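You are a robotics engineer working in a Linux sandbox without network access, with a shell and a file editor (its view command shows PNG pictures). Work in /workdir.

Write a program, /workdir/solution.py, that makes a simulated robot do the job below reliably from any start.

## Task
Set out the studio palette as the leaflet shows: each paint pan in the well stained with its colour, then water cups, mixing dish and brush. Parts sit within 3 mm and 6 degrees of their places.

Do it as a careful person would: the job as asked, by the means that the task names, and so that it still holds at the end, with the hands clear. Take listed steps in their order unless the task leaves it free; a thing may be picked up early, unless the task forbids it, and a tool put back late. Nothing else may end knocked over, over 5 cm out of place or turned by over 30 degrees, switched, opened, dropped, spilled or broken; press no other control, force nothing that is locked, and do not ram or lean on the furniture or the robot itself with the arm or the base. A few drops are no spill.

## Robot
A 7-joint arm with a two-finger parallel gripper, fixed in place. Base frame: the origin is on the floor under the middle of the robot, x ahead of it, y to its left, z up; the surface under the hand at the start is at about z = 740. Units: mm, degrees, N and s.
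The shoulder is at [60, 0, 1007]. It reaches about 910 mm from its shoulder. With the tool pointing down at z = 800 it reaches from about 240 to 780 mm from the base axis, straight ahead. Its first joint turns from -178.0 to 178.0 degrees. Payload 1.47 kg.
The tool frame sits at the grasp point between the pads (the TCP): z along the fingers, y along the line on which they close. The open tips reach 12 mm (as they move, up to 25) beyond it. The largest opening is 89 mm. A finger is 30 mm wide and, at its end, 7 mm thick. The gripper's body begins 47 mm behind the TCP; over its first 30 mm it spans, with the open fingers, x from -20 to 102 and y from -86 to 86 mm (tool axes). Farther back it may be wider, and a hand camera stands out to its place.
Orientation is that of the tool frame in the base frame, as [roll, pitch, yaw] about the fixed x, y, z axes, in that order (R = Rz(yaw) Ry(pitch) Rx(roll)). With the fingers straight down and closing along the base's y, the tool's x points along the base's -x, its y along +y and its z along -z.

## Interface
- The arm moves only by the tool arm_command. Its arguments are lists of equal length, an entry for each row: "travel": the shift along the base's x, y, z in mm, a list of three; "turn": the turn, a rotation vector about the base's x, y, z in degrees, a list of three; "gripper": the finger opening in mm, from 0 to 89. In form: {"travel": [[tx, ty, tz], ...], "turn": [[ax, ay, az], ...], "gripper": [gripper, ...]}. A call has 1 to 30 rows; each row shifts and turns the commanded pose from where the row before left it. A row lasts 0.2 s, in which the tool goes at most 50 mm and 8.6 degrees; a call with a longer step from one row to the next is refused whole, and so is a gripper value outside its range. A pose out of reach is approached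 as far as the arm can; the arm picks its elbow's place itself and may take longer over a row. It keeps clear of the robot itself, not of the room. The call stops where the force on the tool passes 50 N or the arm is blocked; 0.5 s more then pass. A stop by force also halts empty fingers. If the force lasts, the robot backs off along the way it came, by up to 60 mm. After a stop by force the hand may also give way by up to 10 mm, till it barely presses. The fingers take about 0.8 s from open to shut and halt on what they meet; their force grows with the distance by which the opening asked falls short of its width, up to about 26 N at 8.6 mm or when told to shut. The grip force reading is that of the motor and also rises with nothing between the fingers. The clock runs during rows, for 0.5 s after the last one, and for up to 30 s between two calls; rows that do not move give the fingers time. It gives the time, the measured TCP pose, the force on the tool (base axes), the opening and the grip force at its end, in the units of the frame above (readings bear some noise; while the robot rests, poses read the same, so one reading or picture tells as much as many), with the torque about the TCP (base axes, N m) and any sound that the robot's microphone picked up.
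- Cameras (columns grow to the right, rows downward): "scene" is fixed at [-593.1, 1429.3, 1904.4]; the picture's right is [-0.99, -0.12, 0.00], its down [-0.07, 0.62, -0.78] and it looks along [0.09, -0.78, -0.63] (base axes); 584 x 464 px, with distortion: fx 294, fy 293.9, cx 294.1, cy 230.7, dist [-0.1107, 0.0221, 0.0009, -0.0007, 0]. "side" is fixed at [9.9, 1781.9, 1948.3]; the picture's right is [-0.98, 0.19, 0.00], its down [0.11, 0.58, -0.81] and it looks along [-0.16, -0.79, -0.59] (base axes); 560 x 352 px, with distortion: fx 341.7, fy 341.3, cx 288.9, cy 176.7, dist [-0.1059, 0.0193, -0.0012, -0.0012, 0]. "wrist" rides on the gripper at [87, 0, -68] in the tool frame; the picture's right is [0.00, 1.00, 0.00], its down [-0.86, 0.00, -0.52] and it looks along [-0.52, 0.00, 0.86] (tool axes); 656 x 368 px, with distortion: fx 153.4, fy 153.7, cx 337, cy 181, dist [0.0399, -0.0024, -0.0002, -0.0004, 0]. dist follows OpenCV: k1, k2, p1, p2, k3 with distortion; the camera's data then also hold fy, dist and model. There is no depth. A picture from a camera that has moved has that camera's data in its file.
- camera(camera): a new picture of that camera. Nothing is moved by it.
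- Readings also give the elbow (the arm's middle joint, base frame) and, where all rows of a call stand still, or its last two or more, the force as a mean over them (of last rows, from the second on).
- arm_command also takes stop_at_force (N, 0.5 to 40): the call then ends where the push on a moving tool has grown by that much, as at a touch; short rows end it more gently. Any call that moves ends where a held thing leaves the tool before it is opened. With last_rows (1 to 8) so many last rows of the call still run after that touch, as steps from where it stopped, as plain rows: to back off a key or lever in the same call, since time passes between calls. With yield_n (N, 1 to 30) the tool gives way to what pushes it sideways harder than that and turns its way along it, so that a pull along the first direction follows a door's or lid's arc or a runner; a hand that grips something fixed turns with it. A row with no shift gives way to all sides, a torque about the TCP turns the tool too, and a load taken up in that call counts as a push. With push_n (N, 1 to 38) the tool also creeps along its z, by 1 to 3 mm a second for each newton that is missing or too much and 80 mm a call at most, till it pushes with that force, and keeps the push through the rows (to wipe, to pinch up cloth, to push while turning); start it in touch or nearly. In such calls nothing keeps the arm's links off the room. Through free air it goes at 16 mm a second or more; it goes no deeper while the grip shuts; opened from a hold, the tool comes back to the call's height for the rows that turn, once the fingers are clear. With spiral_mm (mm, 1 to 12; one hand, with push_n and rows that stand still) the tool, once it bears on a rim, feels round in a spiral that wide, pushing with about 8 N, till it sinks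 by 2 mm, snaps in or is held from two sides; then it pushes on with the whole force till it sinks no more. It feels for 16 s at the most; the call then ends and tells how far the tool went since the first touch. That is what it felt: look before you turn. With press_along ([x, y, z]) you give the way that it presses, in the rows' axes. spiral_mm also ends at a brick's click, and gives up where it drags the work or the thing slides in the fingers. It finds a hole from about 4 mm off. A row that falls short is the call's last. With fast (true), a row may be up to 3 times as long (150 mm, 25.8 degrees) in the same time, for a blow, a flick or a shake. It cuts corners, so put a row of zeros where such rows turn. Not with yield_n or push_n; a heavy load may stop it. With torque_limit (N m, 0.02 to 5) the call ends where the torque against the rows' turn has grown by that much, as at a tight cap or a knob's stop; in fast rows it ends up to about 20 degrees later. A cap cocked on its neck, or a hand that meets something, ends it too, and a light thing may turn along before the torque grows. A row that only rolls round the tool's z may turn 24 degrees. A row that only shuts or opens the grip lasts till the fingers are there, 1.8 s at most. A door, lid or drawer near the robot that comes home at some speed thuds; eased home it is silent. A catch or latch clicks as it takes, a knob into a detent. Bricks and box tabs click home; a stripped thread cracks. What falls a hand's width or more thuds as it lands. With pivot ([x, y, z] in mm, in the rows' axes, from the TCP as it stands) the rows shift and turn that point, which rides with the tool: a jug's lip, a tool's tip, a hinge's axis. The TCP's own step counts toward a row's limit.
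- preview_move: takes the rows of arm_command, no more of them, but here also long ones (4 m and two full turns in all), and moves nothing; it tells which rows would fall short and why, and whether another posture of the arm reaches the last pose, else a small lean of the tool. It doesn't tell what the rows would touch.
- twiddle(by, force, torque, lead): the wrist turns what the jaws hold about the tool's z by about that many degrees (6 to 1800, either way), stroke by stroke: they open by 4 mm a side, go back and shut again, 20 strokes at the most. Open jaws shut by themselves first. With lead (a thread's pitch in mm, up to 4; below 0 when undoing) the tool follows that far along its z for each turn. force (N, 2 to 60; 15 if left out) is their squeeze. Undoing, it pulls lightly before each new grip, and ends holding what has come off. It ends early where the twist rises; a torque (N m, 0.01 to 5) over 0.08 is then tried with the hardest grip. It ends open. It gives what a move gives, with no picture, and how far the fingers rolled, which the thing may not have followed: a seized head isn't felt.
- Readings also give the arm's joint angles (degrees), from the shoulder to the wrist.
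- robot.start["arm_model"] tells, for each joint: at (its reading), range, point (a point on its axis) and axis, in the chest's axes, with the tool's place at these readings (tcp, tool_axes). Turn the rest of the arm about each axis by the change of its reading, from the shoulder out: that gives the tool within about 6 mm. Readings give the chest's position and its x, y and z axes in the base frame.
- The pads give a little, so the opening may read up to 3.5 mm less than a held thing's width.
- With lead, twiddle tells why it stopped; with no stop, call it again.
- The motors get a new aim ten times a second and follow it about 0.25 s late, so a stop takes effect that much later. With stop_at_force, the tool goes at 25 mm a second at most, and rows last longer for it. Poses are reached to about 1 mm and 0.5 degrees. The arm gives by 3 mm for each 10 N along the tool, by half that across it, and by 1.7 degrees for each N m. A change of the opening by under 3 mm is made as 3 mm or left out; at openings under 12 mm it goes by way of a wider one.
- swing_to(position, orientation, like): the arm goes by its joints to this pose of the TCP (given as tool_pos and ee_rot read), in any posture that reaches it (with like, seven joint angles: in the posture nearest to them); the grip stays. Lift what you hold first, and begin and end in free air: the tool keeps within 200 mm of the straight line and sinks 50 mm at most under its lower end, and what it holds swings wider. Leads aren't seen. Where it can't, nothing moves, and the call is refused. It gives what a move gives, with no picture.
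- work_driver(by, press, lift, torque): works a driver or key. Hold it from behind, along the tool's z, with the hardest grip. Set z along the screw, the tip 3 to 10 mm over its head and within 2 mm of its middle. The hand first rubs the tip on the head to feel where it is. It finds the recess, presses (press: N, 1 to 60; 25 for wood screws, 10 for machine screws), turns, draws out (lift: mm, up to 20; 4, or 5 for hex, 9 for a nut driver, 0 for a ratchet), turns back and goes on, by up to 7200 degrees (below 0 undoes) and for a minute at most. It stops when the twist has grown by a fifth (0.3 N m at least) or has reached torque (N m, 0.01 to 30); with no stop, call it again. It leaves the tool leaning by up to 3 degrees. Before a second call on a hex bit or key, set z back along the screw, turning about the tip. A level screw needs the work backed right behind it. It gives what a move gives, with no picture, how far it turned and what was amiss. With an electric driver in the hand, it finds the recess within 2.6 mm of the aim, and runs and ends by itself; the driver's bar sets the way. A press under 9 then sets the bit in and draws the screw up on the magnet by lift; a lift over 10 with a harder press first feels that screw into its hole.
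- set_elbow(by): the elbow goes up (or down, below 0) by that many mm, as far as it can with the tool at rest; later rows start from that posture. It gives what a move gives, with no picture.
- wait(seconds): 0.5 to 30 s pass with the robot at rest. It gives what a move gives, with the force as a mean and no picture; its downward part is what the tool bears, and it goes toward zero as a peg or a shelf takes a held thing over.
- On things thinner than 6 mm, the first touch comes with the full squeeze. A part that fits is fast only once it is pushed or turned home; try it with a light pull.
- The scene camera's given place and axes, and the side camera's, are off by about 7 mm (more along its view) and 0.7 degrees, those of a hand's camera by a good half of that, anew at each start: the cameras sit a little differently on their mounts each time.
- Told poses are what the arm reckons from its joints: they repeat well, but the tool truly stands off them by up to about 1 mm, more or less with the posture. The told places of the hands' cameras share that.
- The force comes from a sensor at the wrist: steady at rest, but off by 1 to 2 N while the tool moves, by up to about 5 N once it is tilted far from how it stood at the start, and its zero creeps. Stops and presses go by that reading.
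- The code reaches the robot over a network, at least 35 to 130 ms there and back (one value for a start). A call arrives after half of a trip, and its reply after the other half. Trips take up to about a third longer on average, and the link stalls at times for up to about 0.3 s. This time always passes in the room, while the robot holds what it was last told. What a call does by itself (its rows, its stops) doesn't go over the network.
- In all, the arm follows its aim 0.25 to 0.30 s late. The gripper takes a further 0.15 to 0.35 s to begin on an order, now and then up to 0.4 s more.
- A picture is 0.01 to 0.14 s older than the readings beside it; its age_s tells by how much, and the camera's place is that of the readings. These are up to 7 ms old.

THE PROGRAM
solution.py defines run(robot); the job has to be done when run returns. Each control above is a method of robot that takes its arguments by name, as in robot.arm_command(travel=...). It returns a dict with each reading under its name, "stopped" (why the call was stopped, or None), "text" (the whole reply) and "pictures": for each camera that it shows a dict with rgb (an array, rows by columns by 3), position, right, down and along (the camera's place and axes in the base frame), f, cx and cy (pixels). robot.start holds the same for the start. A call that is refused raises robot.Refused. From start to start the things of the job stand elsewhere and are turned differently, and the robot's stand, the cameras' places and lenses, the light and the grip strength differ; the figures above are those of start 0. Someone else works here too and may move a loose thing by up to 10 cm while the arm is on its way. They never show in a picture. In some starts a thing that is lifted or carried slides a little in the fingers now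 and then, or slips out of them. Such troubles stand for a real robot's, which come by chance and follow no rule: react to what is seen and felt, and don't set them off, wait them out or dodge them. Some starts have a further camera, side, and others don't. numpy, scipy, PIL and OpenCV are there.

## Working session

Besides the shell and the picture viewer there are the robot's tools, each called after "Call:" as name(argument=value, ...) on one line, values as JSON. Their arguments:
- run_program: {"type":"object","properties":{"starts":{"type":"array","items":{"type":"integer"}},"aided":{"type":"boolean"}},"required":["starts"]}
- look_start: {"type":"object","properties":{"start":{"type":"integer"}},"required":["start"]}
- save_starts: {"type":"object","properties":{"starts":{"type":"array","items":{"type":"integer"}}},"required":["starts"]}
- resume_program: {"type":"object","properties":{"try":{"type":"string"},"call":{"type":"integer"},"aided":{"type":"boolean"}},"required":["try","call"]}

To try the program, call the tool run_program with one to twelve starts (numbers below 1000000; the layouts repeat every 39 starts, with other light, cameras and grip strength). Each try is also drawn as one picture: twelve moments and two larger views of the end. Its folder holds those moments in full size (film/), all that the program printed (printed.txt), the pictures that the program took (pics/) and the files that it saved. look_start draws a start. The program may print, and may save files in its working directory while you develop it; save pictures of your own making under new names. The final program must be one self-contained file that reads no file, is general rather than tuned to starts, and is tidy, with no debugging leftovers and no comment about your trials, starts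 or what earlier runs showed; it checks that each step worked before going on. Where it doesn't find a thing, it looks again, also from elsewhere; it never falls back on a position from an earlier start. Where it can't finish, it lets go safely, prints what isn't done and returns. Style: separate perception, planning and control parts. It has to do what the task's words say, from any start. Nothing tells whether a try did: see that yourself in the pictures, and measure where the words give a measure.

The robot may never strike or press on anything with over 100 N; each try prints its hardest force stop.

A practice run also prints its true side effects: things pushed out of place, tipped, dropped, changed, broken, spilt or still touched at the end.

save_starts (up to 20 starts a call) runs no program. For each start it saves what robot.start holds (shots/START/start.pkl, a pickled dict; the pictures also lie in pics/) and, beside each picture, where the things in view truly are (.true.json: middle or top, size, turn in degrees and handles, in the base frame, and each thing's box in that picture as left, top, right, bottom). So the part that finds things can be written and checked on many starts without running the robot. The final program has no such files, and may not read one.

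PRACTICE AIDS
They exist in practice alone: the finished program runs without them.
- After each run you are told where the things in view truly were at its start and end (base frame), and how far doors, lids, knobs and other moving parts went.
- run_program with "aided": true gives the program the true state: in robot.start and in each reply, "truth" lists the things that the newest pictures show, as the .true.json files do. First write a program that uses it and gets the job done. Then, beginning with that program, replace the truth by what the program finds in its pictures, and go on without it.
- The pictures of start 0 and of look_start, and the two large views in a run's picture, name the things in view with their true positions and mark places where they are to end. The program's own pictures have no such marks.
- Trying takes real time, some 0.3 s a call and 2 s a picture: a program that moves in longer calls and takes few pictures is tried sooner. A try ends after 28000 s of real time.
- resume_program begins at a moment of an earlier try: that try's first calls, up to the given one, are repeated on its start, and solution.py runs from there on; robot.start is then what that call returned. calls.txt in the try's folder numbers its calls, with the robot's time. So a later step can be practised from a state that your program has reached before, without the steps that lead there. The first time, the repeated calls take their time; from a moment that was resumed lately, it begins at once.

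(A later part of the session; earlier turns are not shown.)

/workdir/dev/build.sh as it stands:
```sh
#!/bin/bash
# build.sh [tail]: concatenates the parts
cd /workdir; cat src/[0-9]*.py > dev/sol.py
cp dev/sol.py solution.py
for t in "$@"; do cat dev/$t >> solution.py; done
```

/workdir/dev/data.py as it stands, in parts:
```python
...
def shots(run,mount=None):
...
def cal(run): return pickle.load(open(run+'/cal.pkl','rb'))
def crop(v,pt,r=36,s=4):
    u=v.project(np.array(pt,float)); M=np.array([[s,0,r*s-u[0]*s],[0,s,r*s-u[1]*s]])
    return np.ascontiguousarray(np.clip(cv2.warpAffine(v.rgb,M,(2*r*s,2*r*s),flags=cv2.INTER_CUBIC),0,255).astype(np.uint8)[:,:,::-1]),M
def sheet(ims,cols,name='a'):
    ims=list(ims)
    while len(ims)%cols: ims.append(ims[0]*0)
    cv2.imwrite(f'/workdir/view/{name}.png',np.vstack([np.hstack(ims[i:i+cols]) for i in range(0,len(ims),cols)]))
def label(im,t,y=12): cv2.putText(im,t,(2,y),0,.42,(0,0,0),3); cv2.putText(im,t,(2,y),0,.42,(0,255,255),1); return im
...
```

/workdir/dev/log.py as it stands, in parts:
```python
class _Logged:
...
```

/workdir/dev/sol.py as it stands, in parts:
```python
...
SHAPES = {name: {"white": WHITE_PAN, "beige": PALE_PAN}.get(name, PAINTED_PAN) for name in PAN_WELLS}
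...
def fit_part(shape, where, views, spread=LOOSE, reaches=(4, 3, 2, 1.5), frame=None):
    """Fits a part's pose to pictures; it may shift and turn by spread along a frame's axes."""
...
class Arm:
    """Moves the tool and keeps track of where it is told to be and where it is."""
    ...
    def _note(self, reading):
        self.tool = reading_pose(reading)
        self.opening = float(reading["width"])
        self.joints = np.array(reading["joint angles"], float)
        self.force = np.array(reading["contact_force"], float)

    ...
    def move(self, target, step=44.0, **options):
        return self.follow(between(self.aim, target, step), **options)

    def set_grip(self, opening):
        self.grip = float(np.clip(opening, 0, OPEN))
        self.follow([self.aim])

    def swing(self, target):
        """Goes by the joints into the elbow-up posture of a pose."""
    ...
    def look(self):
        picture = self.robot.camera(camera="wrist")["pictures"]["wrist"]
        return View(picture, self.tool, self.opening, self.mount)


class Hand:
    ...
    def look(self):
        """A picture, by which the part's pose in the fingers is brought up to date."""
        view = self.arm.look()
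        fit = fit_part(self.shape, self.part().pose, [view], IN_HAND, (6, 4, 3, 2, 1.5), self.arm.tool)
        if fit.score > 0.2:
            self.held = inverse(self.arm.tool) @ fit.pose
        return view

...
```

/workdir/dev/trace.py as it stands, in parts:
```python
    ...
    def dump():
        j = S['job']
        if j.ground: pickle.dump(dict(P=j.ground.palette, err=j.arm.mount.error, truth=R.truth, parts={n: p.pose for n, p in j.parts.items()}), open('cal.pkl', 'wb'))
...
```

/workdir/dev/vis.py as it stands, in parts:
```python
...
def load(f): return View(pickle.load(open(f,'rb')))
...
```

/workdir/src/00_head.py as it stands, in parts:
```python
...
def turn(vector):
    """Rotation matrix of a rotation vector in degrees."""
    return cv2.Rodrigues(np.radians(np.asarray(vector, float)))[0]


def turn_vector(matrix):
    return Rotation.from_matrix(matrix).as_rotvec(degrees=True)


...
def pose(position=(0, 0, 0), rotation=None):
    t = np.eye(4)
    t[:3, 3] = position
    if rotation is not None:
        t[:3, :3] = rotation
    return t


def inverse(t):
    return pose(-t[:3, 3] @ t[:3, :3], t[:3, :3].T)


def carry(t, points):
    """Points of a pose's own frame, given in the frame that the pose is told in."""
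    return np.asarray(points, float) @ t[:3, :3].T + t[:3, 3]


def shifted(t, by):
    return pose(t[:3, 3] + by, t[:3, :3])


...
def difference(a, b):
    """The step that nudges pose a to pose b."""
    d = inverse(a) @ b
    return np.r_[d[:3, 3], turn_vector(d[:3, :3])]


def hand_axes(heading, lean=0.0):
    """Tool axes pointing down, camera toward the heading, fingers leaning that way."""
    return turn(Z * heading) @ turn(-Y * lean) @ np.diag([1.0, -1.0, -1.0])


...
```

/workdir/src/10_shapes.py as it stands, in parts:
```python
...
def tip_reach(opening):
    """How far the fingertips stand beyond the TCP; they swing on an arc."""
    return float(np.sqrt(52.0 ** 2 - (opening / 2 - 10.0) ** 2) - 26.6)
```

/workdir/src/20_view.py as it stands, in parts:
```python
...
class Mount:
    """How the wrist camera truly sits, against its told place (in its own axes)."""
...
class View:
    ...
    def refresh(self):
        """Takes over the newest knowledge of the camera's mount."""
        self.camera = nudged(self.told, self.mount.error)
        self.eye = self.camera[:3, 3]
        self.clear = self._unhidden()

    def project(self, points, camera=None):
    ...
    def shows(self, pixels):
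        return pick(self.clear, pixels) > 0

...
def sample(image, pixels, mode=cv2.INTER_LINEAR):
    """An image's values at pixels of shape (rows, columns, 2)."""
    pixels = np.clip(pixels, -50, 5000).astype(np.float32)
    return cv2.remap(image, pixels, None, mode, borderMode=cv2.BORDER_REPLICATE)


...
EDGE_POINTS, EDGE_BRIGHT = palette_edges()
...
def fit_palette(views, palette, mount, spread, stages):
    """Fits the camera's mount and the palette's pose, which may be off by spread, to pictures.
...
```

```bash
cd /workdir && df -h . | tail -1 && du -sh runs && python3 - <<'E'
import pickle
out=open('runs/009_start0/s2.pkl','wb')
with open('runs/009_start0/shots.pkl','rb') as f:
    for i in range(260): pickle.dump(pickle.load(f),out)
out.close()
E
mv runs/009_start0/s2.pkl runs/009_start0/shots.pkl; ls runs/009_start0/pics | wc -l; du -sh runs/009_start0/pics; grep -n "^<* *palette_nearby\|^< set_out\|^> set_out" runs/009_start0/log.txt | head -60 | cut -c1-150; sed -n 100,125p runs/009_start0/calls.txt | cut -c1-200
```

```text
/dev/vda        252G  3.3G   78G   5% /
1.9G	runs
4568
737M	runs/009_start0/pics
92:> set_out [grey] #89 145s
119:<<< palette_nearby [[447.2, 130.6, 763.8] 0.98] [ 0.13 -0.29 -0.1   0.    0.   -0.02]
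128:<<< palette_nearby [[447.3, 130.6, 763.8] 0.98] [ 0.11 -0.16 -0.08  0.    0.    0.01]
142:< set_out None 
143:> set_out [black] #125 174s
169:<<< palette_nearby [[447.1, 130.7, 763.8] 1.00] [ 0.06 -0.43 -0.08  0.    0.   -0.05]
178:<<< palette_nearby [[447.2, 130.5, 763.8] 0.97] [ 0.25 -0.27 -0.08  0.    0.   -0.07]
192:< set_out None 
193:> set_out [blue] #160 203s
220:<<< palette_nearby [[446.8, 130.7, 763.8] 0.96] [ 0.07 -0.68 -0.08  0.    0.   -0.06]
226:<<< palette_nearby [[446.9, 130.7, 763.7] 0.99] [ 0.09 -0.58 -0.12  0.    0.   -0.02]
235:<<< palette_nearby [[447.1, 130.6, 763.8] 0.96] [ 0.11 -0.4  -0.08  0.    0.   -0.05]
275:<<< palette_nearby [[443.8, 128.8, 763.7] 0.96] [ 1.93 -3.72 -0.13  0.    0.   -0.43]
281:<<< palette_nearby [[444.0, 128.9, 763.7] 0.94] [ 1.82 -3.5  -0.13  0.    0.   -0.34]
287:<<< palette_nearby [[443.8, 129.2, 763.8] 0.97] [ 1.53 -3.64 -0.11  0.    0.   -0.38]
296:<<< palette_nearby [[444.0, 129.1, 763.8] 0.72] [ 1.67 -3.49 -0.06  0.    0.   -0.44]
336:<<< palette_nearby [[443.8, 129.3, 763.7] 0.95] [ 1.49 -3.67 -0.14  0.    0.   -0.37]
342:<<< palette_nearby [[443.8, 129.2, 763.8] 0.93] [ 1.57 -3.68 -0.07  0.    0.   -0.39]
348:<<< palette_nearby [[443.9, 129.3, 763.7] 0.95] [ 1.5  -3.59 -0.12  0.    0.   -0.35]
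357:<<< palette_nearby [[444.0, 129.3, 763.8] 0.94] [ 1.5  -3.49 -0.07  0.    0.   -0.38]
395:<<< palette_nearby [[443.6, 129.2, 763.7] 0.94] [ 1.55 -3.9  -0.13  0.    0.   -0.37]
401:<<< palette_nearby [[443.7, 129.3, 763.8] 0.93] [ 1.45 -3.78 -0.08  0.    0.   -0.39]
410:<<< palette_nearby [[443.8, 129.3, 763.8] 0.92] [ 1.49 -3.67 -0.09  0.    0.   -0.35]
450:<<< palette_nearby [[444.8, 129.5, 763.8] 0.51] [ 1.29 -2.68 -0.02  0.    0.   -0.41]
456:<<< palette_nearby [[443.4, 129.5, 763.8] 0.81] [ 1.3  -4.1  -0.06  0.    0.   -0.33]
462:<<< palette_nearby [[444.5, 129.4, 763.9] 0.62] [ 1.33 -3.02 -0.01  0.    0.   -0.38]
470:<<< palette_nearby [[443.2, 129.6, 763.8] 0.92] [ 1.16 -4.24 -0.11  0.    0.   -0.29]
476:<<< palette_nearby [[446.3, 129.5, 763.8] 0.45] [ 1.3  -1.13 -0.02  0.    0.   -0.3 ]
482:<<< palette_nearby [[443.5, 129.5, 763.8] 0.94] [ 1.25 -4.01 -0.11  0.    0.   -0.29]
493:<<< palette_nearby [[450.2, 131.8, 763.9] 0.37] [-1.05  2.76 -0.01  0.    0.    0.54]
498:<<< palette_nearby [[446.7, 130.6, 763.9] 0.39] [ 0.17 -0.78 -0.01  0.    0.    0.43]
504:<<< palette_nearby [[446.2, 130.7, 763.8] 0.41] [ 0.09 -1.26 -0.02  0.    0.    0.42]
552:<<< palette_nearby [[444.3, 131.2, 763.8] 0.46] [-0.48 -3.21 -0.05  0.    0.    0.22]
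558:<<< palette_nearby [[447.2, 131.2, 763.9] 0.37] [-0.42 -0.28  0.01  0.    0.    0.39]
564:<<< palette_nearby [[447.3, 131.2, 763.8] 0.40] [-0.41 -0.21 -0.03  0.    0.    0.32]
573:<<< palette_nearby [[447.2, 131.0, 763.9] 0.40] [-0.19 -0.24 -0.02  0.    0.    0.31]
613:<<< palette_nearby [[446.1, 132.9, 763.9] 0.19] [-2.11 -1.39  0.    0.    0.    0.23]
622:<<< palette_nearby [[446.1, 133.1, 763.9] 0.20] [-2.38 -1.41  0.    0.    0.    0.29]
633:<<< palette_nearby [[446.3, 132.6, 763.9] 0.19] [-1.88 -1.21  0.    0.    0.    0.15]
639:<<< palette_nearby [[445.7, 133.4, 763.9] 0.27] [-2.61 -1.75 -0.    0.    0.    0.82]
653:< set_out None 
654:> set_out [teal] #491 532s
681:<<< palette_nearby [[444.8, 132.1, 763.9] 0.40] [-1.35 -2.66 -0.    0.    0.    1.17]
690:<<< palette_nearby [[444.9, 131.8, 763.8] 0.43] [-1.07 -2.54 -0.03  0.    0.    1.04]
696:<<< palette_nearby [[444.5, 133.0, 763.9] 0.43] [-2.21 -2.98  0.    0.    0.    1.16]
706:<<< palette_nearby [[444.8, 130.9, 763.9] 0.41] [-0.1  -2.66  0.02  0.    0.    1.2 ]
720:< set_out None 
721:> set_out [green] #537 591s
748:<<< palette_nearby [[444.8, 131.9, 763.8] 0.48] [-1.15 -2.63 -0.05  0.    0.    1.  ]
754:<<< palette_nearby [[445.1, 131.6, 763.9] 0.22] [-0.87 -2.38  0.    0.    0.    0.1 ]
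760:<<< palette_nearby [[447.4, 131.6, 763.9] 0.06] [-0.86 -0.06  0.    0.    0.    0.29]
769:<<< palette_nearby [[444.9, 132.2, 763.9] 0.52] [-1.48 -2.59 -0.01  0.    0.    1.09]
775:<<< palette_nearby [[444.9, 132.4, 763.8] 0.52] [-1.62 -2.56 -0.03  0.    0.    1.04]
814:<<< palette_nearby [[445.7, 133.2, 763.8] 0.51] [-2.47 -1.83 -0.04  0.    0.    0.82]
820:<<< palette_nearby [[445.6, 132.5, 763.8] 0.52] [-1.74 -1.9  -0.03  0.    0.    0.8 ]
829:<<< palette_nearby [[445.6, 132.6, 763.9] 0.51] [-1.88 -1.89 -0.    0.    0.    0.86]
869:<<< palette_nearby [[445.9, 132.6, 763.8] 0.49] [-1.86 -1.6  -0.05  0.    0.    0.51]
875:<<< palette_nearby [[446.4, 133.0, 763.9] 0.53] [-2.2  -1.09  0.01  0.    0.    0.61]
884:<<< palette_nearby [[446.6, 133.1, 763.9] 0.53] [-2.33 -0.92  0.03  0.    0.    0.68]
923:<<< palette_nearby [[446.3, 133.4, 763.9] 0.53] [-2.59 -1.14 -0.02  0.    0.    0.63]
100 138.0 s arm_command
101 138.8 s arm_command
102 140.4 s arm_command
103 141.2 s arm_command
104 142.0 s arm_command
105 142.7 s arm_command
106 143.9 s arm_command
107 145.1 s arm_command
108 145.2 s preview_move
109 149.2 s arm_command
110 149.2 s camera
111 150.3 s arm_command
112 151.0 s arm_command
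113 151.8 s arm_command
114 154.3 s arm_command
115 155.1 s arm_command
116 155.2 s camera
117 156.1 s arm_command
118 156.9 s arm_command
119 157.7 s arm_command
120 159.7 s arm_command
121 164.3 s arm_command
122 165.3 s arm_command
123 166.5 s arm_command
124 167.3 s arm_command
125 167.3 s camera
```

```bash
cd /workdir && rm -rf runs/009_start0/pics && cd dev && export OMP_NUM_THREADS=1 && cat > t20.py <<'E'
from data import *
V=shots('../runs/009_start0'); C=cal('../runs/009_start0')
ims=[]
for i in (29,30,32,35,36,38):
    v=V[i]; p=carry(v.tool,(0,0,25.5))
    im,M=crop(v,p,r=55,s=3)
    for y in (-19,19):
        pts=carry(v.tool,[(x,y,z) for x,z in((-13,17.5),(13,17.5),(13,33.5))])
        for u in v.project(pts):
            q=M@np.r_[u,1]; cv2.circle(im,(int(q[0]),int(q[1])),2,(0,0,255),-1)
    ims.append(label(im,'%d %s w%.0f'%(i,v.tag,v.opening)))
sheet(ims,3)
E
python3 t20.py
```

```text
(no output)
```

View /workdir/view/a.png

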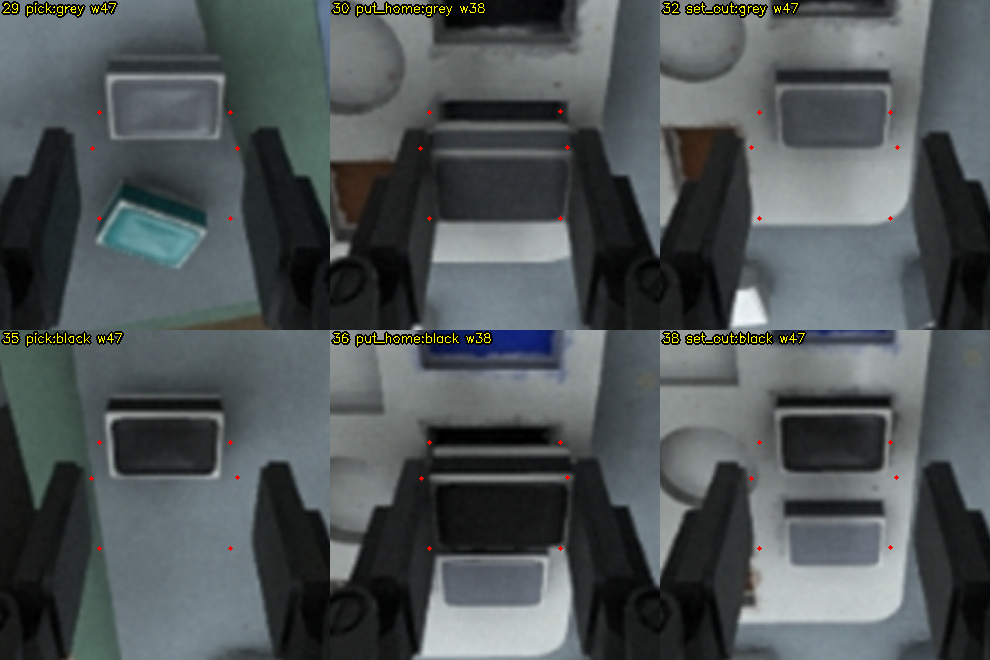

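```bash
cd /workdir && cat > dev/exp1.py <<'E'


def run(robot):
    R = _Logged(robot)
    arm = Arm(R)
    out = open('exp.txt', 'w')
    def rep(tag):
        d = arm.tool[:3, 3] - arm.aim[:3, 3]; r = turn_vector(arm.tool[:3, :3] @ arm.aim[:3, :3].T)
        print(tag, 'err', d.round(2), r.round(2), 'q', arm.joints.round(2), file=out, flush=True)
    arm.swing(pose((450, 100, 860), hand_axes(20)))
    rep('swing')
    for w in (89, 47, 38, 47, 20, 47, 89, 0, 16, 47):
        arm.set_grip(w); R.tag = 'w%d' % w; arm.look()
    rep('still')
    for step in [(10, 0, 0)] + [(0.3, 0, 0)] * 4 + [(-0.3, 0, 0)] * 5 + [(0, 10, 0)] + [(0, 0.3, 0)] * 3 + [(0, -0.3, 0)] * 4 + [(0, 0, -10), (0, 0, -5), (0, 0, -1), (0, 0, 1), (0, 0, 10), (0, 0, -10), (20, 20, 0), (0, 0, -10), (-20, -20, 10), (0, 0, -10)]:
        arm.move(shifted(arm.aim, np.array(step, float))); rep(str(step))
    for a in (5, 0.2, 0.2, 0.2, -0.2, -0.2, -0.2, -0.2):
        arm.move(pose(arm.aim[:3, 3], turn(Z * a) @ arm.aim[:3, :3])); rep('yaw %s' % a)
    R.wait(seconds=2); arm._note(R.last); rep('wait')
E
dev/build.sh log.py exp1.py
```

```text
(no output)
```

Call:
run_program(starts=[0,5], aided=true)

```text
start 0: the program ran to its end; ended at 49 s after 58 calls; force stops 0; side effects: none; picture: runs/010_start0/film.png
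truly, at the start (base frame, mm): green paint pan middle [374.0, -117.0, 759.0], turned -11.0 degrees; teal paint pan middle [345.0, -197.0, 759.0], turned 137.0 degrees; blue paint pan middle [510.0, -211.0, 759.0], turned -123.0 degrees; black paint pan middle [295.0, 426.0, 759.0], turned 88.0 degrees; grey paint pan middle [404.0, -221.0, 759.0], turned -17.0 degrees; brown paint pan middle [286.0, 508.0, 756.0], turned 143.0 degrees; purple paint pan middle [259.0, 143.0, 757.0], turned 129.0 degrees; pink paint pan middle [586.0, 335.0, 759.0], turned 26.0 degrees; red paint pan middle [607.0, -137.0, 759.0], turned 146.0 degrees; orange paint pan middle [269.0, -60.0, 759.0], turned -141.0 degrees; gold paint pan middle [516.0, -160.0, 759.0], turned -90.0 degrees; yellow paint pan middle [369.0, 493.0, 759.0], turned -86.0 degrees; beige paint pan middle [390.0, 397.0, 759.0], turned -99.0 degrees; white paint pan middle [465.0, -75.0, 759.0], turned -81.0 degrees; mixing dish middle [479.0, 430.0, 766.0], turned -83.0 degrees; small water cup middle [569.0, -72.0, 768.0], turned 162.0 degrees
truly, at the end (base frame, mm): green paint pan middle [374.0, -117.0, 759.0], turned -11.0 degrees; teal paint pan middle [345.0, -197.0, 759.0], turned 137.0 degrees; blue paint pan middle [510.0, -211.0, 759.0], turned -123.0 degrees; black paint pan middle [295.0, 426.0, 759.0], turned 88.0 degrees; grey paint pan middle [404.0, -221.0, 759.0], turned -17.0 degrees; brown paint pan middle [286.0, 508.0, 756.0], turned 143.0 degrees; purple paint pan middle [259.0, 143.0, 757.0], turned 129.0 degrees; pink paint pan middle [586.0, 335.0, 759.0], turned 26.0 degrees; red paint pan middle [607.0, -137.0, 759.0], turned 146.0 degrees; orange paint pan middle [269.0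, -60.0, 759.0], turned -141.0 degrees; gold paint pan middle [516.0, -160.0, 759.0], turned -90.0 degrees; yellow paint pan middle [369.0, 493.0, 759.0], turned -86.0 degrees; beige paint pan middle [390.0, 397.0, 759.0], turned -99.0 degrees; white paint pan middle [465.0, -75.0, 759.0], turned -81.0 degrees; mixing dish middle [479.0, 430.0, 766.0], turned -83.0 degrees; small water cup middle [569.0, -72.0, 768.0], turned 162.0 degrees

start 5: the program ran to its end; ended at 49 s after 58 calls; force stops 0; side effects: none; picture: runs/010_start5/film.png
truly, at the start (base frame, mm): green paint pan middle [541.0, 102.0, 748.0], turned -133.0 degrees; teal paint pan middle [390.0, 126.0, 759.0], turned -52.0 degrees; blue paint pan middle [518.0, 159.0, 759.0], turned 46.0 degrees; black paint pan middle [-42.0, 532.0, 759.0], turned -71.0 degrees; grey paint pan middle [589.0, 162.0, 755.0], turned -87.0 degrees; brown paint pan middle [204.0, 684.0, 759.0], turned 122.0 degrees; purple paint pan middle [270.0, 625.0, 759.0], turned -77.0 degrees; pink paint pan middle [105.0, 717.0, 759.0], turned 133.0 degrees; red paint pan middle [332.0, 131.0, 759.0], turned -51.0 degrees; orange paint pan middle [232.0, 233.0, 759.0], turned 59.0 degrees; gold paint pan middle [523.0, 266.0, 759.0], turned -13.0 degrees; yellow paint pan middle [30.0, 627.0, 759.0], turned 117.0 degrees; beige paint pan middle [91.0, 564.0, 759.0], turned 170.0 degrees; white paint pan middle [351.0, 190.0, 759.0], turned -78.0 degrees; mixing dish middle [145.0, 633.0, 766.0], turned -41.0 degrees; small water cup middle [536.0, 465.0, 759.0], turned -42.0 degrees
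truly, at the end (base frame, mm): green paint pan middle [541.0, 102.0, 748.0], turned -133.0 degrees; teal paint pan middle [390.0, 126.0, 759.0], turned -52.0 degrees; blue paint pan middle [518.0, 159.0, 759.0], turned 46.0 degrees; black paint pan middle [-42.0, 532.0, 759.0], turned -71.0 degrees; grey paint pan middle [589.0, 162.0, 755.0], turned -87.0 degrees; brown paint pan middle [204.0, 684.0, 759.0], turned 122.0 degrees; purple paint pan middle [270.0, 625.0, 759.0], turned -77.0 degrees; red paint pan middle [332.0, 131.0, 759.0], turned -51.0 degrees; orange paint pan middle [232.0, 233.0, 759.0], turned 59.0 degrees; gold paint pan middle [523.0, 266.0, 759.0], turned -13.0 degrees; white paint pan middle [351.0, 190.0, 759.0], turned -78.0 degrees; mixing dish middle [145.0, 633.0, 766.0], turned -41.0 degrees; small water cup middle [536.0, 465.0, 759.0], turned -42.0 degrees; small water cup middle [640.0, 363.0, 759.0], turned 136.0 degrees; pocket brush middle [395.0, 508.0, 765.0], turned -39.0 degrees; blue ringed brush middle [730.0, 217.0, 761.0], turned -45.0 degrees
```

```bash
cd /workdir && cat runs/010_start0/exp.txt | cut -c1-140; cd dev; cat > t21.py <<'E'
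from data import *
ims=[]
for r in ('../runs/010_start0','../runs/010_start5'):
  V=shots(r,Mount())
  for v in V:
    p=carry(v.tool,(0,0,20))
    u=v.project(p)
    im=np.ascontiguousarray(np.clip(v.rgb[int(u[1])-25:int(u[1])+25,int(u[0])-80:int(u[0])+80,::-1]*1.5,0,255).astype(np.uint8))
    im=cv2.resize(im,None,fx=2,fy=2,interpolation=cv2.INTER_CUBIC)
    for s in (-1,1):
        q=(v.project(carry(v.tool,(12,s*v.opening/2,tip_reach(v.opening))))-(int(u[0])-80,int(u[1])-25))*2
        cv2.circle(im,(int(q[0]),int(q[1])),2,(0,0,255),-1)
    ims.append(label(im,'%s %.1f'%(v.tag,v.opening)))
sheet(ims,4)
E
python3 t21.py
```

```text
swing err [-0.3  0.2 -0.6] [-0.29  0.21  0.  ] q [  6.2  -3.3   8.3 139.9   0.3  43.6  -5.8]
still err [ 0.  -0.1 -0.2] [-0.26  0.12 -0.1 ] q [  6.2  -3.3   8.3 139.8   0.4  43.6  -5.7]
(10, 0, 0) err [0.5 0.  0.1] [-0.29  0.21 -0.1 ] q [  6.   -1.5   8.1 137.8   0.   43.9  -5.8]
(0.3, 0, 0) err [-0.1  0.1  0.1] [-0.26  0.12 -0.1 ] q [  6.   -1.5   8.1 137.8   0.   43.9  -5.8]
(0.3, 0, 0) err [-0.3  0.1  0.1] [-0.26  0.12 -0.1 ] q [  6.   -1.5   8.1 137.8   0.   43.9  -5.8]
(0.3, 0, 0) err [0.2 0.1 0.2] [-0.26  0.12 -0.1 ] q [ 6.000e+00 -1.300e+00  8.100e+00  1.376e+02 -1.000e-01  4.390e+01
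 -5.800e+00]
(0.3, 0, 0) err [-0.3  0.1  0.1] [-0.26  0.12 -0.1 ] q [  6.   -1.3   8.1 137.6   0.   43.9  -5.8]
(-0.3, 0, 0) err [-0.   0.1  0.1] [-0.26  0.12 -0.1 ] q [  6.   -1.3   8.1 137.6   0.   43.9  -5.8]
(-0.3, 0, 0) err [0.3 0.1 0.1] [-0.26  0.12 -0.1 ] q [  6.   -1.3   8.1 137.6   0.   43.9  -5.8]
(-0.3, 0, 0) err [-0.2  0.   0. ] [-0.26  0.12 -0.1 ] q [  6.   -1.5   8.1 137.9   0.   43.9  -5.8]
(-0.3, 0, 0) err [0.3 0.  0.1] [-0.26  0.12 -0.1 ] q [  6.   -1.5   8.1 137.8   0.   43.9  -5.8]
(-0.3, 0, 0) err [0.5 0.  0.1] [-0.26  0.12 -0.1 ] q [  6.   -1.5   8.1 137.8   0.   43.9  -5.8]
(0, 10, 0) err [0.2 0.1 0.3] [-0.26  0.12 -0.1 ] q [ 6.600e+00 -1.100e+00  8.900e+00  1.373e+02 -1.000e-01  4.400e+01
 -4.300e+00]
(0, 0.3, 0) err [ 0.  -0.4  0. ] [-0.26  0.12 -0.1 ] q [ 6.600e+00 -1.100e+00  8.800e+00  1.374e+02 -1.000e-01  4.390e+01
 -4.400e+00]
(0, 0.3, 0) err [ 0.1  0.5 -0.1] [-0.26  0.12 -0.1 ] q [ 6.700e+00 -1.100e+00  8.900e+00  1.373e+02 -1.000e-01  4.400e+01
 -4.200e+00]
(0, 0.3, 0) err [ 0.1  0.1 -0.1] [-0.26  0.12 -0.1 ] q [ 6.700e+00 -1.100e+00  8.900e+00  1.373e+02 -1.000e-01  4.400e+01
 -4.200e+00]
(0, -0.3, 0) err [ 0.1  0.4 -0.1] [-0.26  0.12 -0.1 ] q [ 6.700e+00 -1.100e+00  8.900e+00  1.373e+02 -1.000e-01  4.400e+01
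 -4.200e+00]
(0, -0.3, 0) err [ 0.1 -0.4  0.2] [-0.26  0.12 -0.1 ] q [ 6.600e+00 -1.100e+00  8.800e+00  1.373e+02 -1.000e-01  4.390e+01
 -4.400e+00]
(0, -0.3, 0) err [ 0.1 -0.1  0.2] [-0.26  0.12 -0.1 ] q [ 6.600e+00 -1.100e+00  8.800e+00  1.374e+02 -1.000e-01  4.390e+01
 -4.400e+00]
(0, -0.3, 0) err [0.1 0.2 0.2] [-0.26  0.12 -0.1 ] q [ 6.600e+00 -1.100e+00  8.800e+00  1.374e+02 -1.000e-01  4.390e+01
 -4.400e+00]
(0, 0, -10) err [-0.5  0.4 -0.5] [-0.29  0.21 -0.1 ] q [ 6.60e+00  1.00e-01  8.80e+00  1.38e+02 -3.00e-01  4.22e+01 -4.20e+00]
(0, 0, -5) err [0.2 0.5 0. ] [-0.26  0.12 -0.1 ] q [  6.6   0.7   8.8 138.2  -0.5  41.3  -4. ]
(0, 0, -1) err [0.2 0.6 0.1] [-0.26  0.12 -0.1 ] q [  6.6   0.9   8.8 138.2  -0.5  41.1  -4. ]
(0, 0, 1) err [0.2 0.2 0.2] [-0.26  0.12 -0.1 ] q [  6.6   0.7   8.8 138.2  -0.5  41.3  -4. ]
(0, 0, 10) err [-0.3  0.4  0.3] [-0.26  0.12 -0.1 ] q [  6.6  -0.7   8.8 137.8  -0.2  43.   -4.3]
(0, 0, -10) err [ 0.   0.3 -0.3] [-0.29  0.21 -0.1 ] q [  6.6   0.8   8.8 138.2  -0.5  41.3  -4. ]
(20, 20, 0) err [ 0.3  0.4 -0.6] [-0.29  0.21 -0.1 ] q [  7.7   5.1   9.6 132.9  -1.6  42.4  -1.4]
(0, 0, -10) err [-0.4  0.1 -0.1] [-0.29  0.21 -0.1 ] q [  7.7   6.2   9.6 133.5  -1.9  40.6  -1.2]
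(-20, -20, 10) err [-0.3 -0.3 -0.5] [-0.22  0.03 -0.1 ] q [  6.5   0.6   8.9 138.5  -0.4  41.1  -4.2]
(0, 0, -10) err [ 0.3 -0.2 -0.2] [-0.26  0.12 -0.1 ] q [  6.5   2.1   8.9 138.7  -0.8  39.5  -3.8]
yaw 5 err [ 0.3 -0.5 -0.2] [ 0.05  0.13 -0.  ] q [  6.3   2.    8.9 138.8  -0.4  39.4  -9.4]
yaw 0.2 err [ 0.4  0.1 -0.1] [-0.08  0.18 -0.2 ] q [  6.4   2.    9.  138.7  -0.5  39.5  -9.2]
yaw 0.2 err [ 0.3  0.1 -0.1] [-0.09  0.18  0.1 ] q [  6.4   2.    9.  138.7  -0.5  39.4  -9.7]
yaw 0.2 err [ 0.3  0.1 -0.1] [-0.09  0.18 -0.1 ] q [  6.4   2.    9.  138.7  -0.5  39.4  -9.7]
yaw -0.2 err [ 0.3  0.1 -0.1] [-0.09  0.18  0.1 ] q [  6.4   2.    9.  138.7  -0.5  39.5  -9.7]
yaw -0.2 err [ 0.3  0.1 -0.1] [-0.09  0.18  0.3 ] q [  6.4   2.    9.  138.7  -0.5  39.5  -9.7]
yaw -0.2 err [ 0.4  0.1 -0.1] [-0.08  0.18  0.  ] q [  6.4   2.    9.  138.7  -0.5  39.4  -9.2]
yaw -0.2 err [ 0.4  0.1 -0.1] [-0.08  0.18  0.2 ] q [  6.4   2.    9.  138.7  -0.5  39.4  -9.2]
wait err [ 0.4  0.1 -0.1] [-0.08  0.18  0.2 ] q [  6.4   2.    9.  138.7  -0.5  39.4  -9.2]
```

View /workdir/view/a.png

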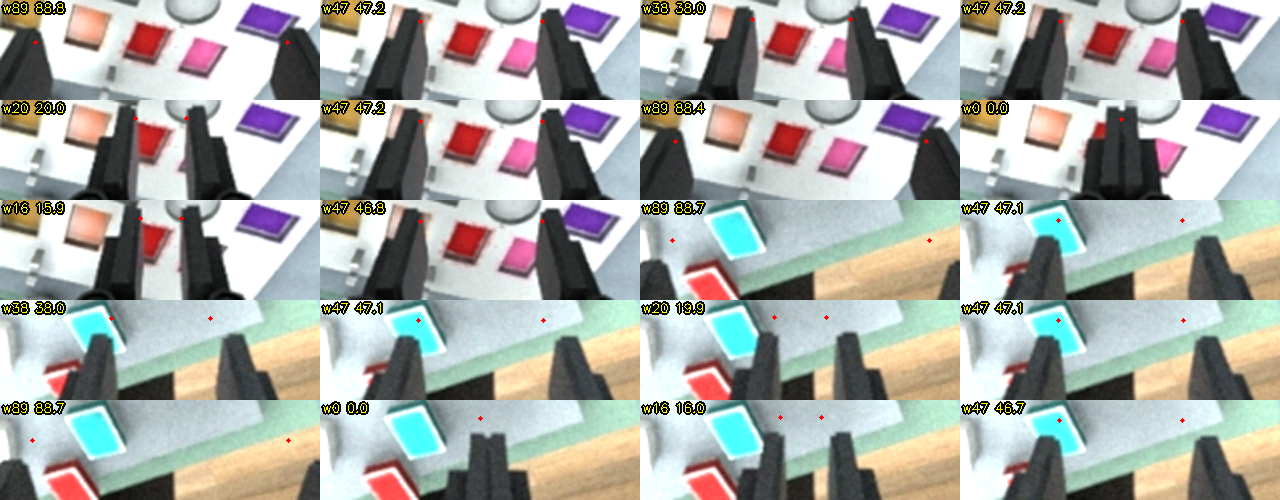

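```bash
cd /workdir/dev && export OMP_NUM_THREADS=1 && cat > t22.py <<'E'
from data import *
V=shots('../runs/009_start0')
last=None; ims=[]
for i,v in enumerate(V):
    if v.tag.startswith('put_home') and last!='put_home':
        name=v.tag.split(':')[1]; S=SHAPES[name]; w=v.opening
        R=np.diag([1.,-1,-1]) if w>32 else np.diag([1.,-1,-1])@turn(Z*90)
        f=fit_part(S,v.tool@pose((0,0,tip_reach(w)),R),[v],(4,4,2,2,8,2),(6,4,3,2,1.5),v.tool)
        h=inverse(v.tool)@f.pose
        print(i,name,'w%.1f'%w,h[:3,3].round(1),turn_vector(h[:3,:3]@R.T).round(1),'%.2f'%f.score)
    last=v.tag.split(':')[0]
for i in (29,30,32,33,35,36,38,39,41,42,45,46):
    v=V[i]; p=carry(v.tool,(0,0,20)); u=v.project(p)
    im=np.ascontiguousarray(np.clip(v.rgb[int(u[1])-35:int(u[1])+35,int(u[0])-80:int(u[0])+80,::-1]*1.5,0,255).astype(np.uint8))
    im=cv2.resize(im,None,fx=2,fy=2,interpolation=cv2.INTER_CUBIC)
    for s in (-1,1):
        q=(v.project(carry(v.tool,(12,s*v.opening/2,tip_reach(v.opening))))-(int(u[0])-80,int(u[1])-35))*2
        cv2.circle(im,(int(q[0]),int(q[1])),2,(0,0,255),-1)
    ims.append(label(im,'%d %s %.1f'%(i,v.tag,v.opening)))
sheet(ims,4)
E
python3 t22.py
```

```text
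30 grey w38.0 [-1.1  0.9 24.5] [-0.1 -1.9  0.1] 0.39
36 black w38.0 [ 0.2 -0.6 24.9] [ 0.1 -2.5 -0.1] 0.42
42 blue w38.0 [-0.4 -0.8 23.9] [ 0.1 -3.3 -0.2] 0.58
49 blue w38.0 [ 0.1  1.6 25.6] [-0.6  0.4  0.6] 0.61
57 blue w38.0 [ 1.5  1.5 25.8] [-0.2  1.9  0.2] 0.63
65 blue w38.0 [ 0.4 -0.8 25.8] [-0.2  0.4  0.2] 0.60
72 blue w38.0 [-0.1  1.2 25.1] [0.  2.8 0.1] 0.58
88 blue w26.0 [-0.9 -0.4 25.1] [ 0.1 -5.9 -0.1] 0.48
96 blue w38.0 [ 0.3  1.5 25.7] [-0.2 -0.3  0.2] 0.59
104 teal w38.0 [-0.2  0.7 24.8] [-0.1 -1.1  0.1] 0.48
112 green w38.0 [-0.6 -1.3 24.6] [-0.1 -4.6  0.1] 0.41
121 green w38.0 [ 0.4  1.2 24.7] [-0.1 -1.   0.2] 0.41
128 green w38.0 [-0.3  0.9 24.6] [-0.3 -1.7  0.4] 0.41
135 green w38.0 [-1.   1.1 24.6] [-0.2 -3.1  0.3] 0.42
142 green w38.0 [-0.7 -0.8 24.6] [-0.4 -2.   0.5] 0.40
148 green w38.0 [-0.1  0.5 24.7] [-0.1 -2.1  0.1] 0.37
155 green w38.0 [-1.1 -1.1 24.6] [-0.2 -4.6  0.3] 0.42
164 green w38.0 [-0.2 -1.4 24.7] [-0.  -1.7  0. ] 0.42
170 green w38.0 [ 1.2 -1.2 25. ] [ 0.  -2.5 -0. ] 0.42
176 white w38.0 [-4.4  0.  23. ] [ 0.1 -7.2 -0.1] 0.30
187 white w38.0 [-3.9 -0.  23.4] [-0.3 -3.3  0.3] 0.28
192 white w38.0 [ 0.8 -0.3 24.7] [-0.   0.8  0. ] 0.09
200 beige w38.0 [ 0.3 -0.3 25.2] [ 0.  -4.5 -0. ] 0.26
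214 purple w26.0 [-1.6  2.  25.2] [-0.1 -1.1  0.3] 0.41
220 purple w26.0 [ 0.2  1.7 25.4] [-0.1 -0.4  0.3] 0.41
227 purple w26.0 [-0.1  1.2 25.1] [-0.1 -1.7  0.2] 0.38
233 purple w26.0 [ 0.7  1.6 25.5] [ 0.2 -2.1 -0.1] 0.41
241 purple w26.0 [-0.   1.4 25.3] [-0.1 -1.5  0.2] 0.40
250 brown w38.0 [-3.1 -0.  24.1] [-0.1 -0.6  0.1] 0.24
259 brown w38.0 [ 0.9 -0.3 24.6] [-0.3 -2.3  0.3] 0.55
```

View /workdir/view/a.png

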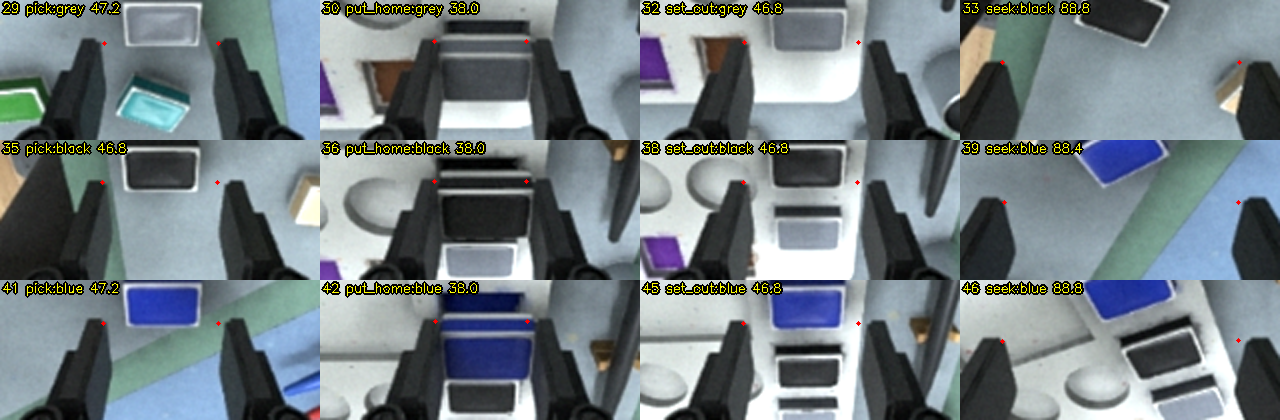

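```bash
cd /workdir/dev && export OMP_NUM_THREADS=1 && cat > t23.py <<'E'
from data import *
V=shots('../runs/009_start0')
def edges(v):
    out=[]
    for s in (-1,1):
        ys=np.arange(-6,6,0.1); zs=tip_reach(v.opening)-np.arange(1,6,1.)
        P=np.array([[(-11,s*v.opening/2+y,z) for y in ys] for z in zs])
        g=sample(v.smooth.mean(2),v.project(carry(v.tool,P))).mean(0)
        d=np.gradient(np.log(g+10))*-s
        out.append(ys[d.argmax()])
    return out
for i in list(range(0,60,1)):
    v=V[i]; 
    if v.opening<40: continue
    a,b=edges(v); u=v.project(carry(v.tool,(0,0,25)))
    print(i,v.tag[:10],'w%.1f'%v.opening,'%.1f %.1f mid %.1f'%(a,b,(a+b)/2),u.round(1),np.round(carry(inverse(v.tool),v.told[:3,3]),2))
E
python3 t23.py
```

```text
0 find_palet w88.8 0.5 -0.6 mid -0.1 [335.9 206.8] [ 84.5   0.3 -68.4]
1 find_palet w88.8 -0.1 0.9 mid 0.4 [335.9 211.5] [ 88.61   0.48 -68.  ]
2 find_palet w88.8 2.6 2.0 mid 2.3 [333.9 210.3] [ 87.2    1.93 -67.82]
3 find_palet w88.8 1.9 -0.1 mid 0.9 [334.1 208.5] [ 85.72   1.83 -68.21]
4 find_palet w88.8 -1.9 -1.3 mid -1.6 [338.  211.2] [ 88.29  -1.25 -67.81]
5 find_palet w88.8 -2.5 -1.8 mid -2.2 [339.  208.2] [ 85.83  -2.16 -68.5 ]
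6 find_palet w88.8 -1.0 -0.7 mid -0.9 [337.2 212. ] [ 88.33  -0.59 -67.11]
7 find_palet w88.8 -2.0 -1.3 mid -1.7 [338.  209.6] [ 87.58  -1.42 -68.77]
8 survey: w88.0 1.0 2.0 mid 1.5 [334.8 211.2] [ 88.38   1.33 -68.07]
9 survey: w88.8 -0.2 0.4 mid 0.1 [336.1 211.5] [ 88.53   0.34 -67.95]
10 survey: w88.8 2.0 2.2 mid 2.1 [333.7 209.6] [ 86.84   2.26 -68.29]
11 survey: w88.8 0.1 0.2 mid 0.1 [336.3 212. ] [ 88.68   0.09 -67.42]
12 survey: w88.8 0.7 1.1 mid 0.9 [335.2 211.9] [ 88.54   0.83 -67.31]
13 survey: w88.8 -1.0 -0.3 mid -0.7 [337.2 211.5] [ 88.37  -0.56 -67.66]
14 survey: w88.8 1.4 1.4 mid 1.4 [334.5 211.3] [ 88.02   1.61 -67.45]
15 survey: w88.8 -2.7 -2.3 mid -2.5 [339.1 209.3] [ 86.84  -2.06 -68.43]
16 survey: w88.8 -1.2 -0.8 mid -1.0 [337.3 211.2] [ 88.28  -0.61 -67.8 ]
17 survey: w88.8 0.8 1.3 mid 1.0 [334.9 211. ] [ 88.21   1.29 -68.06]
18 survey: w88.8 -2.2 -1.8 mid -2.0 [338.4 209.1] [ 86.93  -1.49 -68.62]
19 survey: w88.8 -0.1 0.2 mid 0.0 [336.3 211.1] [ 88.44   0.17 -67.97]
20 survey: w88.8 5.1 -0.5 mid 2.3 [337.3 211.6] [ 88.93  -0.69 -68.  ]
21 survey: w88.8 -2.2 -2.3 mid -2.3 [338.3 210. ] [ 87.78  -1.45 -68.3 ]
22 survey: w88.8 1.4 1.5 mid 1.4 [334.9 210.7] [ 88.11   1.48 -68.48]
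23 seek:first w88.8 0.6 0.8 mid 0.7 [335.  210.5] [ 88.18   1.21 -68.59]
24 seek:first w88.8 -2.5 -1.7 mid -2.1 [338.7 209.8] [ 87.51  -1.95 -68.64]
25 seek:secon w88.8 -2.3 -2.0 mid -2.2 [338.6 209.6] [ 87.11  -1.87 -68.29]
26 seek:secon w88.8 0.2 1.2 mid 0.7 [335.3 210.7] [ 88.3    1.   -68.45]
27 seek:grey w88.8 -0.2 0.6 mid 0.2 [335.9 211.2] [ 88.7    0.49 -68.24]
28 seek:grey w88.8 -2.1 -2.1 mid -2.1 [338.6 208.6] [ 86.17  -1.86 -68.45]
29 pick:grey w47.2 -1.2 -0.9 mid -1.1 [337.7 210.7] [ 88.17  -0.91 -68.3 ]
32 set_out:gr w46.8 1.7 2.0 mid 1.8 [334.  209.3] [ 86.77   1.87 -68.55]
33 seek:black w88.8 3.9 2.5 mid 3.2 [333.9 208.8] [ 86.31   1.97 -68.75]
34 seek:black w88.8 -0.6 0.1 mid -0.3 [336.7 210.9] [ 88.37  -0.24 -68.45]
35 pick:black w46.8 1.7 2.4 mid 2.0 [334.1 209.4] [ 86.89   1.96 -68.55]
38 set_out:bl w46.8 2.2 2.4 mid 2.3 [333.5 209.4] [ 86.96   2.29 -68.79]
39 seek:blue w88.4 0.2 0.7 mid 0.4 [336.  210.8] [ 88.27   0.36 -68.31]
40 seek:blue w88.4 -1.8 -1.6 mid -1.7 [338.3 208.9] [ 86.42  -1.53 -68.25]
41 pick:blue w47.2 1.3 1.8 mid 1.5 [334.7 210.7] [ 88.06   1.37 -68.41]
45 set_out:bl w46.8 1.9 2.2 mid 2.0 [333.7 209.6] [ 87.07   2.13 -68.41]
46 seek:blue w88.8 1.0 1.7 mid 1.3 [334.6 210. ] [ 87.59   1.41 -68.66]
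47 seek:blue w88.8 -2.1 -1.7 mid -1.9 [338.3 210.3] [ 87.74  -1.64 -68.15]
48 pick:blue w46.8 1.7 -0.1 mid 0.8 [334.  209.5] [ 87.05   2.02 -68.63]
53 set_out:bl w46.8 1.9 2.7 mid 2.3 [333.8 209.6] [ 87.15   2.   -68.48]
54 seek:blue w88.8 1.1 1.9 mid 1.5 [334.5 210.1] [ 87.68   1.5  -68.55]
55 seek:blue w88.8 -2.0 -1.2 mid -1.6 [338.  210.1] [ 87.72  -1.43 -68.66]
56 pick:blue w47.2 2.3 2.4 mid 2.3 [333.8 209.9] [ 87.08   2.08 -68.06]
```

```bash
cd /workdir/dev && export OMP_NUM_THREADS=1 && cat > t24.py <<'E'
from data import *
from scipy.optimize import least_squares
for r in ['../runs/009_start0']+sorted(glob.glob('../runs/007*'))[:6]:
    V=shots(r)[:120]
    A=np.vstack([np.c_[v.tool[:3,:3],np.eye(3)] for v in V]); b=np.concatenate([v.told[:3,3]-v.tool[:3,3] for v in V])
    x=np.linalg.lstsq(A,b,rcond=None)[0]
    M0=V[0].tool[:3,:3].T@V[0].told[:3,:3]
    def f(p): return np.concatenate([turn_vector((turn(p[:3])@v.tool[:3,:3]@M0@turn(p[3:])).T@v.told[:3,:3]) for v in V])
    s=least_squares(f,np.zeros(6))
    print(r[-10:],'mount',x[:3].round(2),'base',x[3:].round(2),'res',(A@x-b).std().round(2),'| rot base',s.x[:3].round(2),'res',s.fun.std().round(3),'err',cal(r)['err'].round(2))
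print(pickle.load(open('../runs/009_start0/shots.pkl','rb')).keys())
d=pickle.load(open('../runs/009_start0/shots.pkl','rb')); print({k:d[k] for k in d if k not in('rgb','truth')})
E
python3 t24.py
```

```text
009_start0 mount [ 86.57   0.03 -67.82] base [1.93 0.42 0.65] res 0.21 | rot base [ 0.06 -0.08 -0.04] res 0.037 err [ 0.3   0.83 -8.09 -0.32  0.11 -0.02]
07_start15 mount [ 86.67  -0.04 -68.79] base [ 1.27  1.03 -0.45] res 0.3 | rot base [-0.04 -0.05  0.1 ] res 0.042 err [ 1.71 -1.26 10.93 -0.28 -0.21  0.23]
07_start16 mount [ 86.53  -0.15 -67.62] base [1.5  0.66 0.7 ] res 0.29 | rot base [0.   0.04 0.08] res 0.047 err [ 0.29 -0.15 -1.37  0.37  0.34  0.24]
07_start19 mount [ 86.58  -0.01 -67.96] base [-1.47 -0.98  0.43] res 0.28 | rot base [ 0.11 -0.04 -0.04] res 0.055 err [ 2.34  1.66 -1.08  0.42  0.13 -0.26]
07_start22 mount [ 86.72   0.14 -67.88] base [-2.25  0.32  0.69] res 0.28 | rot base [-0.02  0.01  0.01] res 0.042 err [ 3.22  2.11 -5.05 -0.28 -0.07  0.23]
07_start23 mount [ 86.62   0.04 -67.87] base [-1.51  1.84  0.48] res 0.41 | rot base [ 0.03  0.02 -0.05] res 0.055 err [ 4.71  1.26  3.5  -0.33 -0.75 -0.11]
07_start32 mount [ 86.48   0.06 -68.1 ] base [ 0.77 -1.55  0.39] res 0.29 | rot base [-0.   -0.    0.03] res 0.046 err [ 1.88 -2.17 -3.07  0.02 -0.45  0.53]
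dict_keys(['position', 'right', 'down', 'along', 'f', 'cx', 'cy', 'fy', 'dist', 'model', 'age_s', 'rgb', 'tool_pos', 'ee_rot', 'width', 'truth', 'tag', 'call'])
{'position': array([ 309.8, -177.8, 1143.6]), 'right': array([-0.0006,  1.    ,  0.0006]), 'down': array([0.8546, 0.0003, 0.5193]), 'along': array([ 0.5193,  0.0009, -0.8546]), 'f': 153.4, 'cx': 337.0, 'cy': 181.0, 'fy': 153.7, 'dist': array([ 0.0399, -0.0024, -0.0002, -0.0004,  0.    ]), 'model': 'radial', 'age_s': 0.029, 'tool_pos': [394.3, -178.1, 1075.2], 'ee_rot': [-180.0, 0.0, -180.0], 'width': 88.8, 'tag': 'find_palette:', 'call': 1}
```

```bash
cd /workdir/dev && export OMP_NUM_THREADS=1 && cat > t25.py <<'E'
from data import *
for r in ['../runs/009_start0']+sorted(glob.glob('../runs/007*'))[:7]:
  out=[]
  for mode in 'BA':
    V=shots(r)[:45]; P=cal(r)['P']; m=V[0].mount
    A=np.vstack([np.c_[v.tool[:3,:3],np.eye(3)] for v in V]); b=np.concatenate([v.told[:3,3]-v.tool[:3,3] for v in V])
    x=np.linalg.lstsq(A,b,rcond=None)[0]
    if mode=='A':
        for v in V: v.told=pose(carry(v.tool,x[:3])+x[3:],v.told[:3,:3]); v.refresh()
    V=[v for v in V if v.shows(v.project(carry(P,EDGE_POINTS))).mean()>0.5 and v.eye[2]<1000 and v.opening>80]
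    P,sh=fit_palette(V,P,m,[3, 3, 6, 0.4, 0.4, 0.4, 30, 30, 10, 0, 0, 10],((3,0),(2,0),(2,0)))
    D=np.array([difference(P,fit_palette([v],P,m,[0]*6+[2,2,0.01,0,0,.5],((3,0),(2,0)))[0]) for v in V])
    out.append('%s n%d share %.3f scatter %s'%(mode,len(V),sh,D.std(0)[[0,1,5]].round(2)))
  print(r[-10:],*out)
E
python3 t25.py
```

```text
009_start0 B n15 share 0.968 scatter [0.27 0.17 0.06] A n15 share 0.973 scatter [0.16 0.15 0.06]
07_start15 B n15 share 0.950 scatter [0.19 0.14 0.06] A n15 share 0.950 scatter [0.17 0.32 0.05]
07_start16 B n11 share 0.972 scatter [0.1  0.13 0.03] A n11 share 0.959 scatter [0.18 0.25 0.03]
07_start19 B n11 share 0.945 scatter [0.43 0.25 0.06] A n11 share 0.945 scatter [0.4  0.2  0.06]
07_start22 B n11 share 0.963 scatter [0.14 0.16 0.03] A n11 share 0.963 scatter [0.16 0.14 0.04]
07_start23 B n13 share 0.957 scatter [0.12 0.1  0.03] A n13 share 0.937 scatter [0.41 0.26 0.02]
07_start32 B n13 share 0.964 scatter [0.21 0.19 0.05] A n14 share 0.958 scatter [0.3  0.22 0.05]
07_start37 B n11 share 0.973 scatter [0.18 0.11 0.02] A n10 share 0.968 scatter [0.24 0.32 0.04]
```

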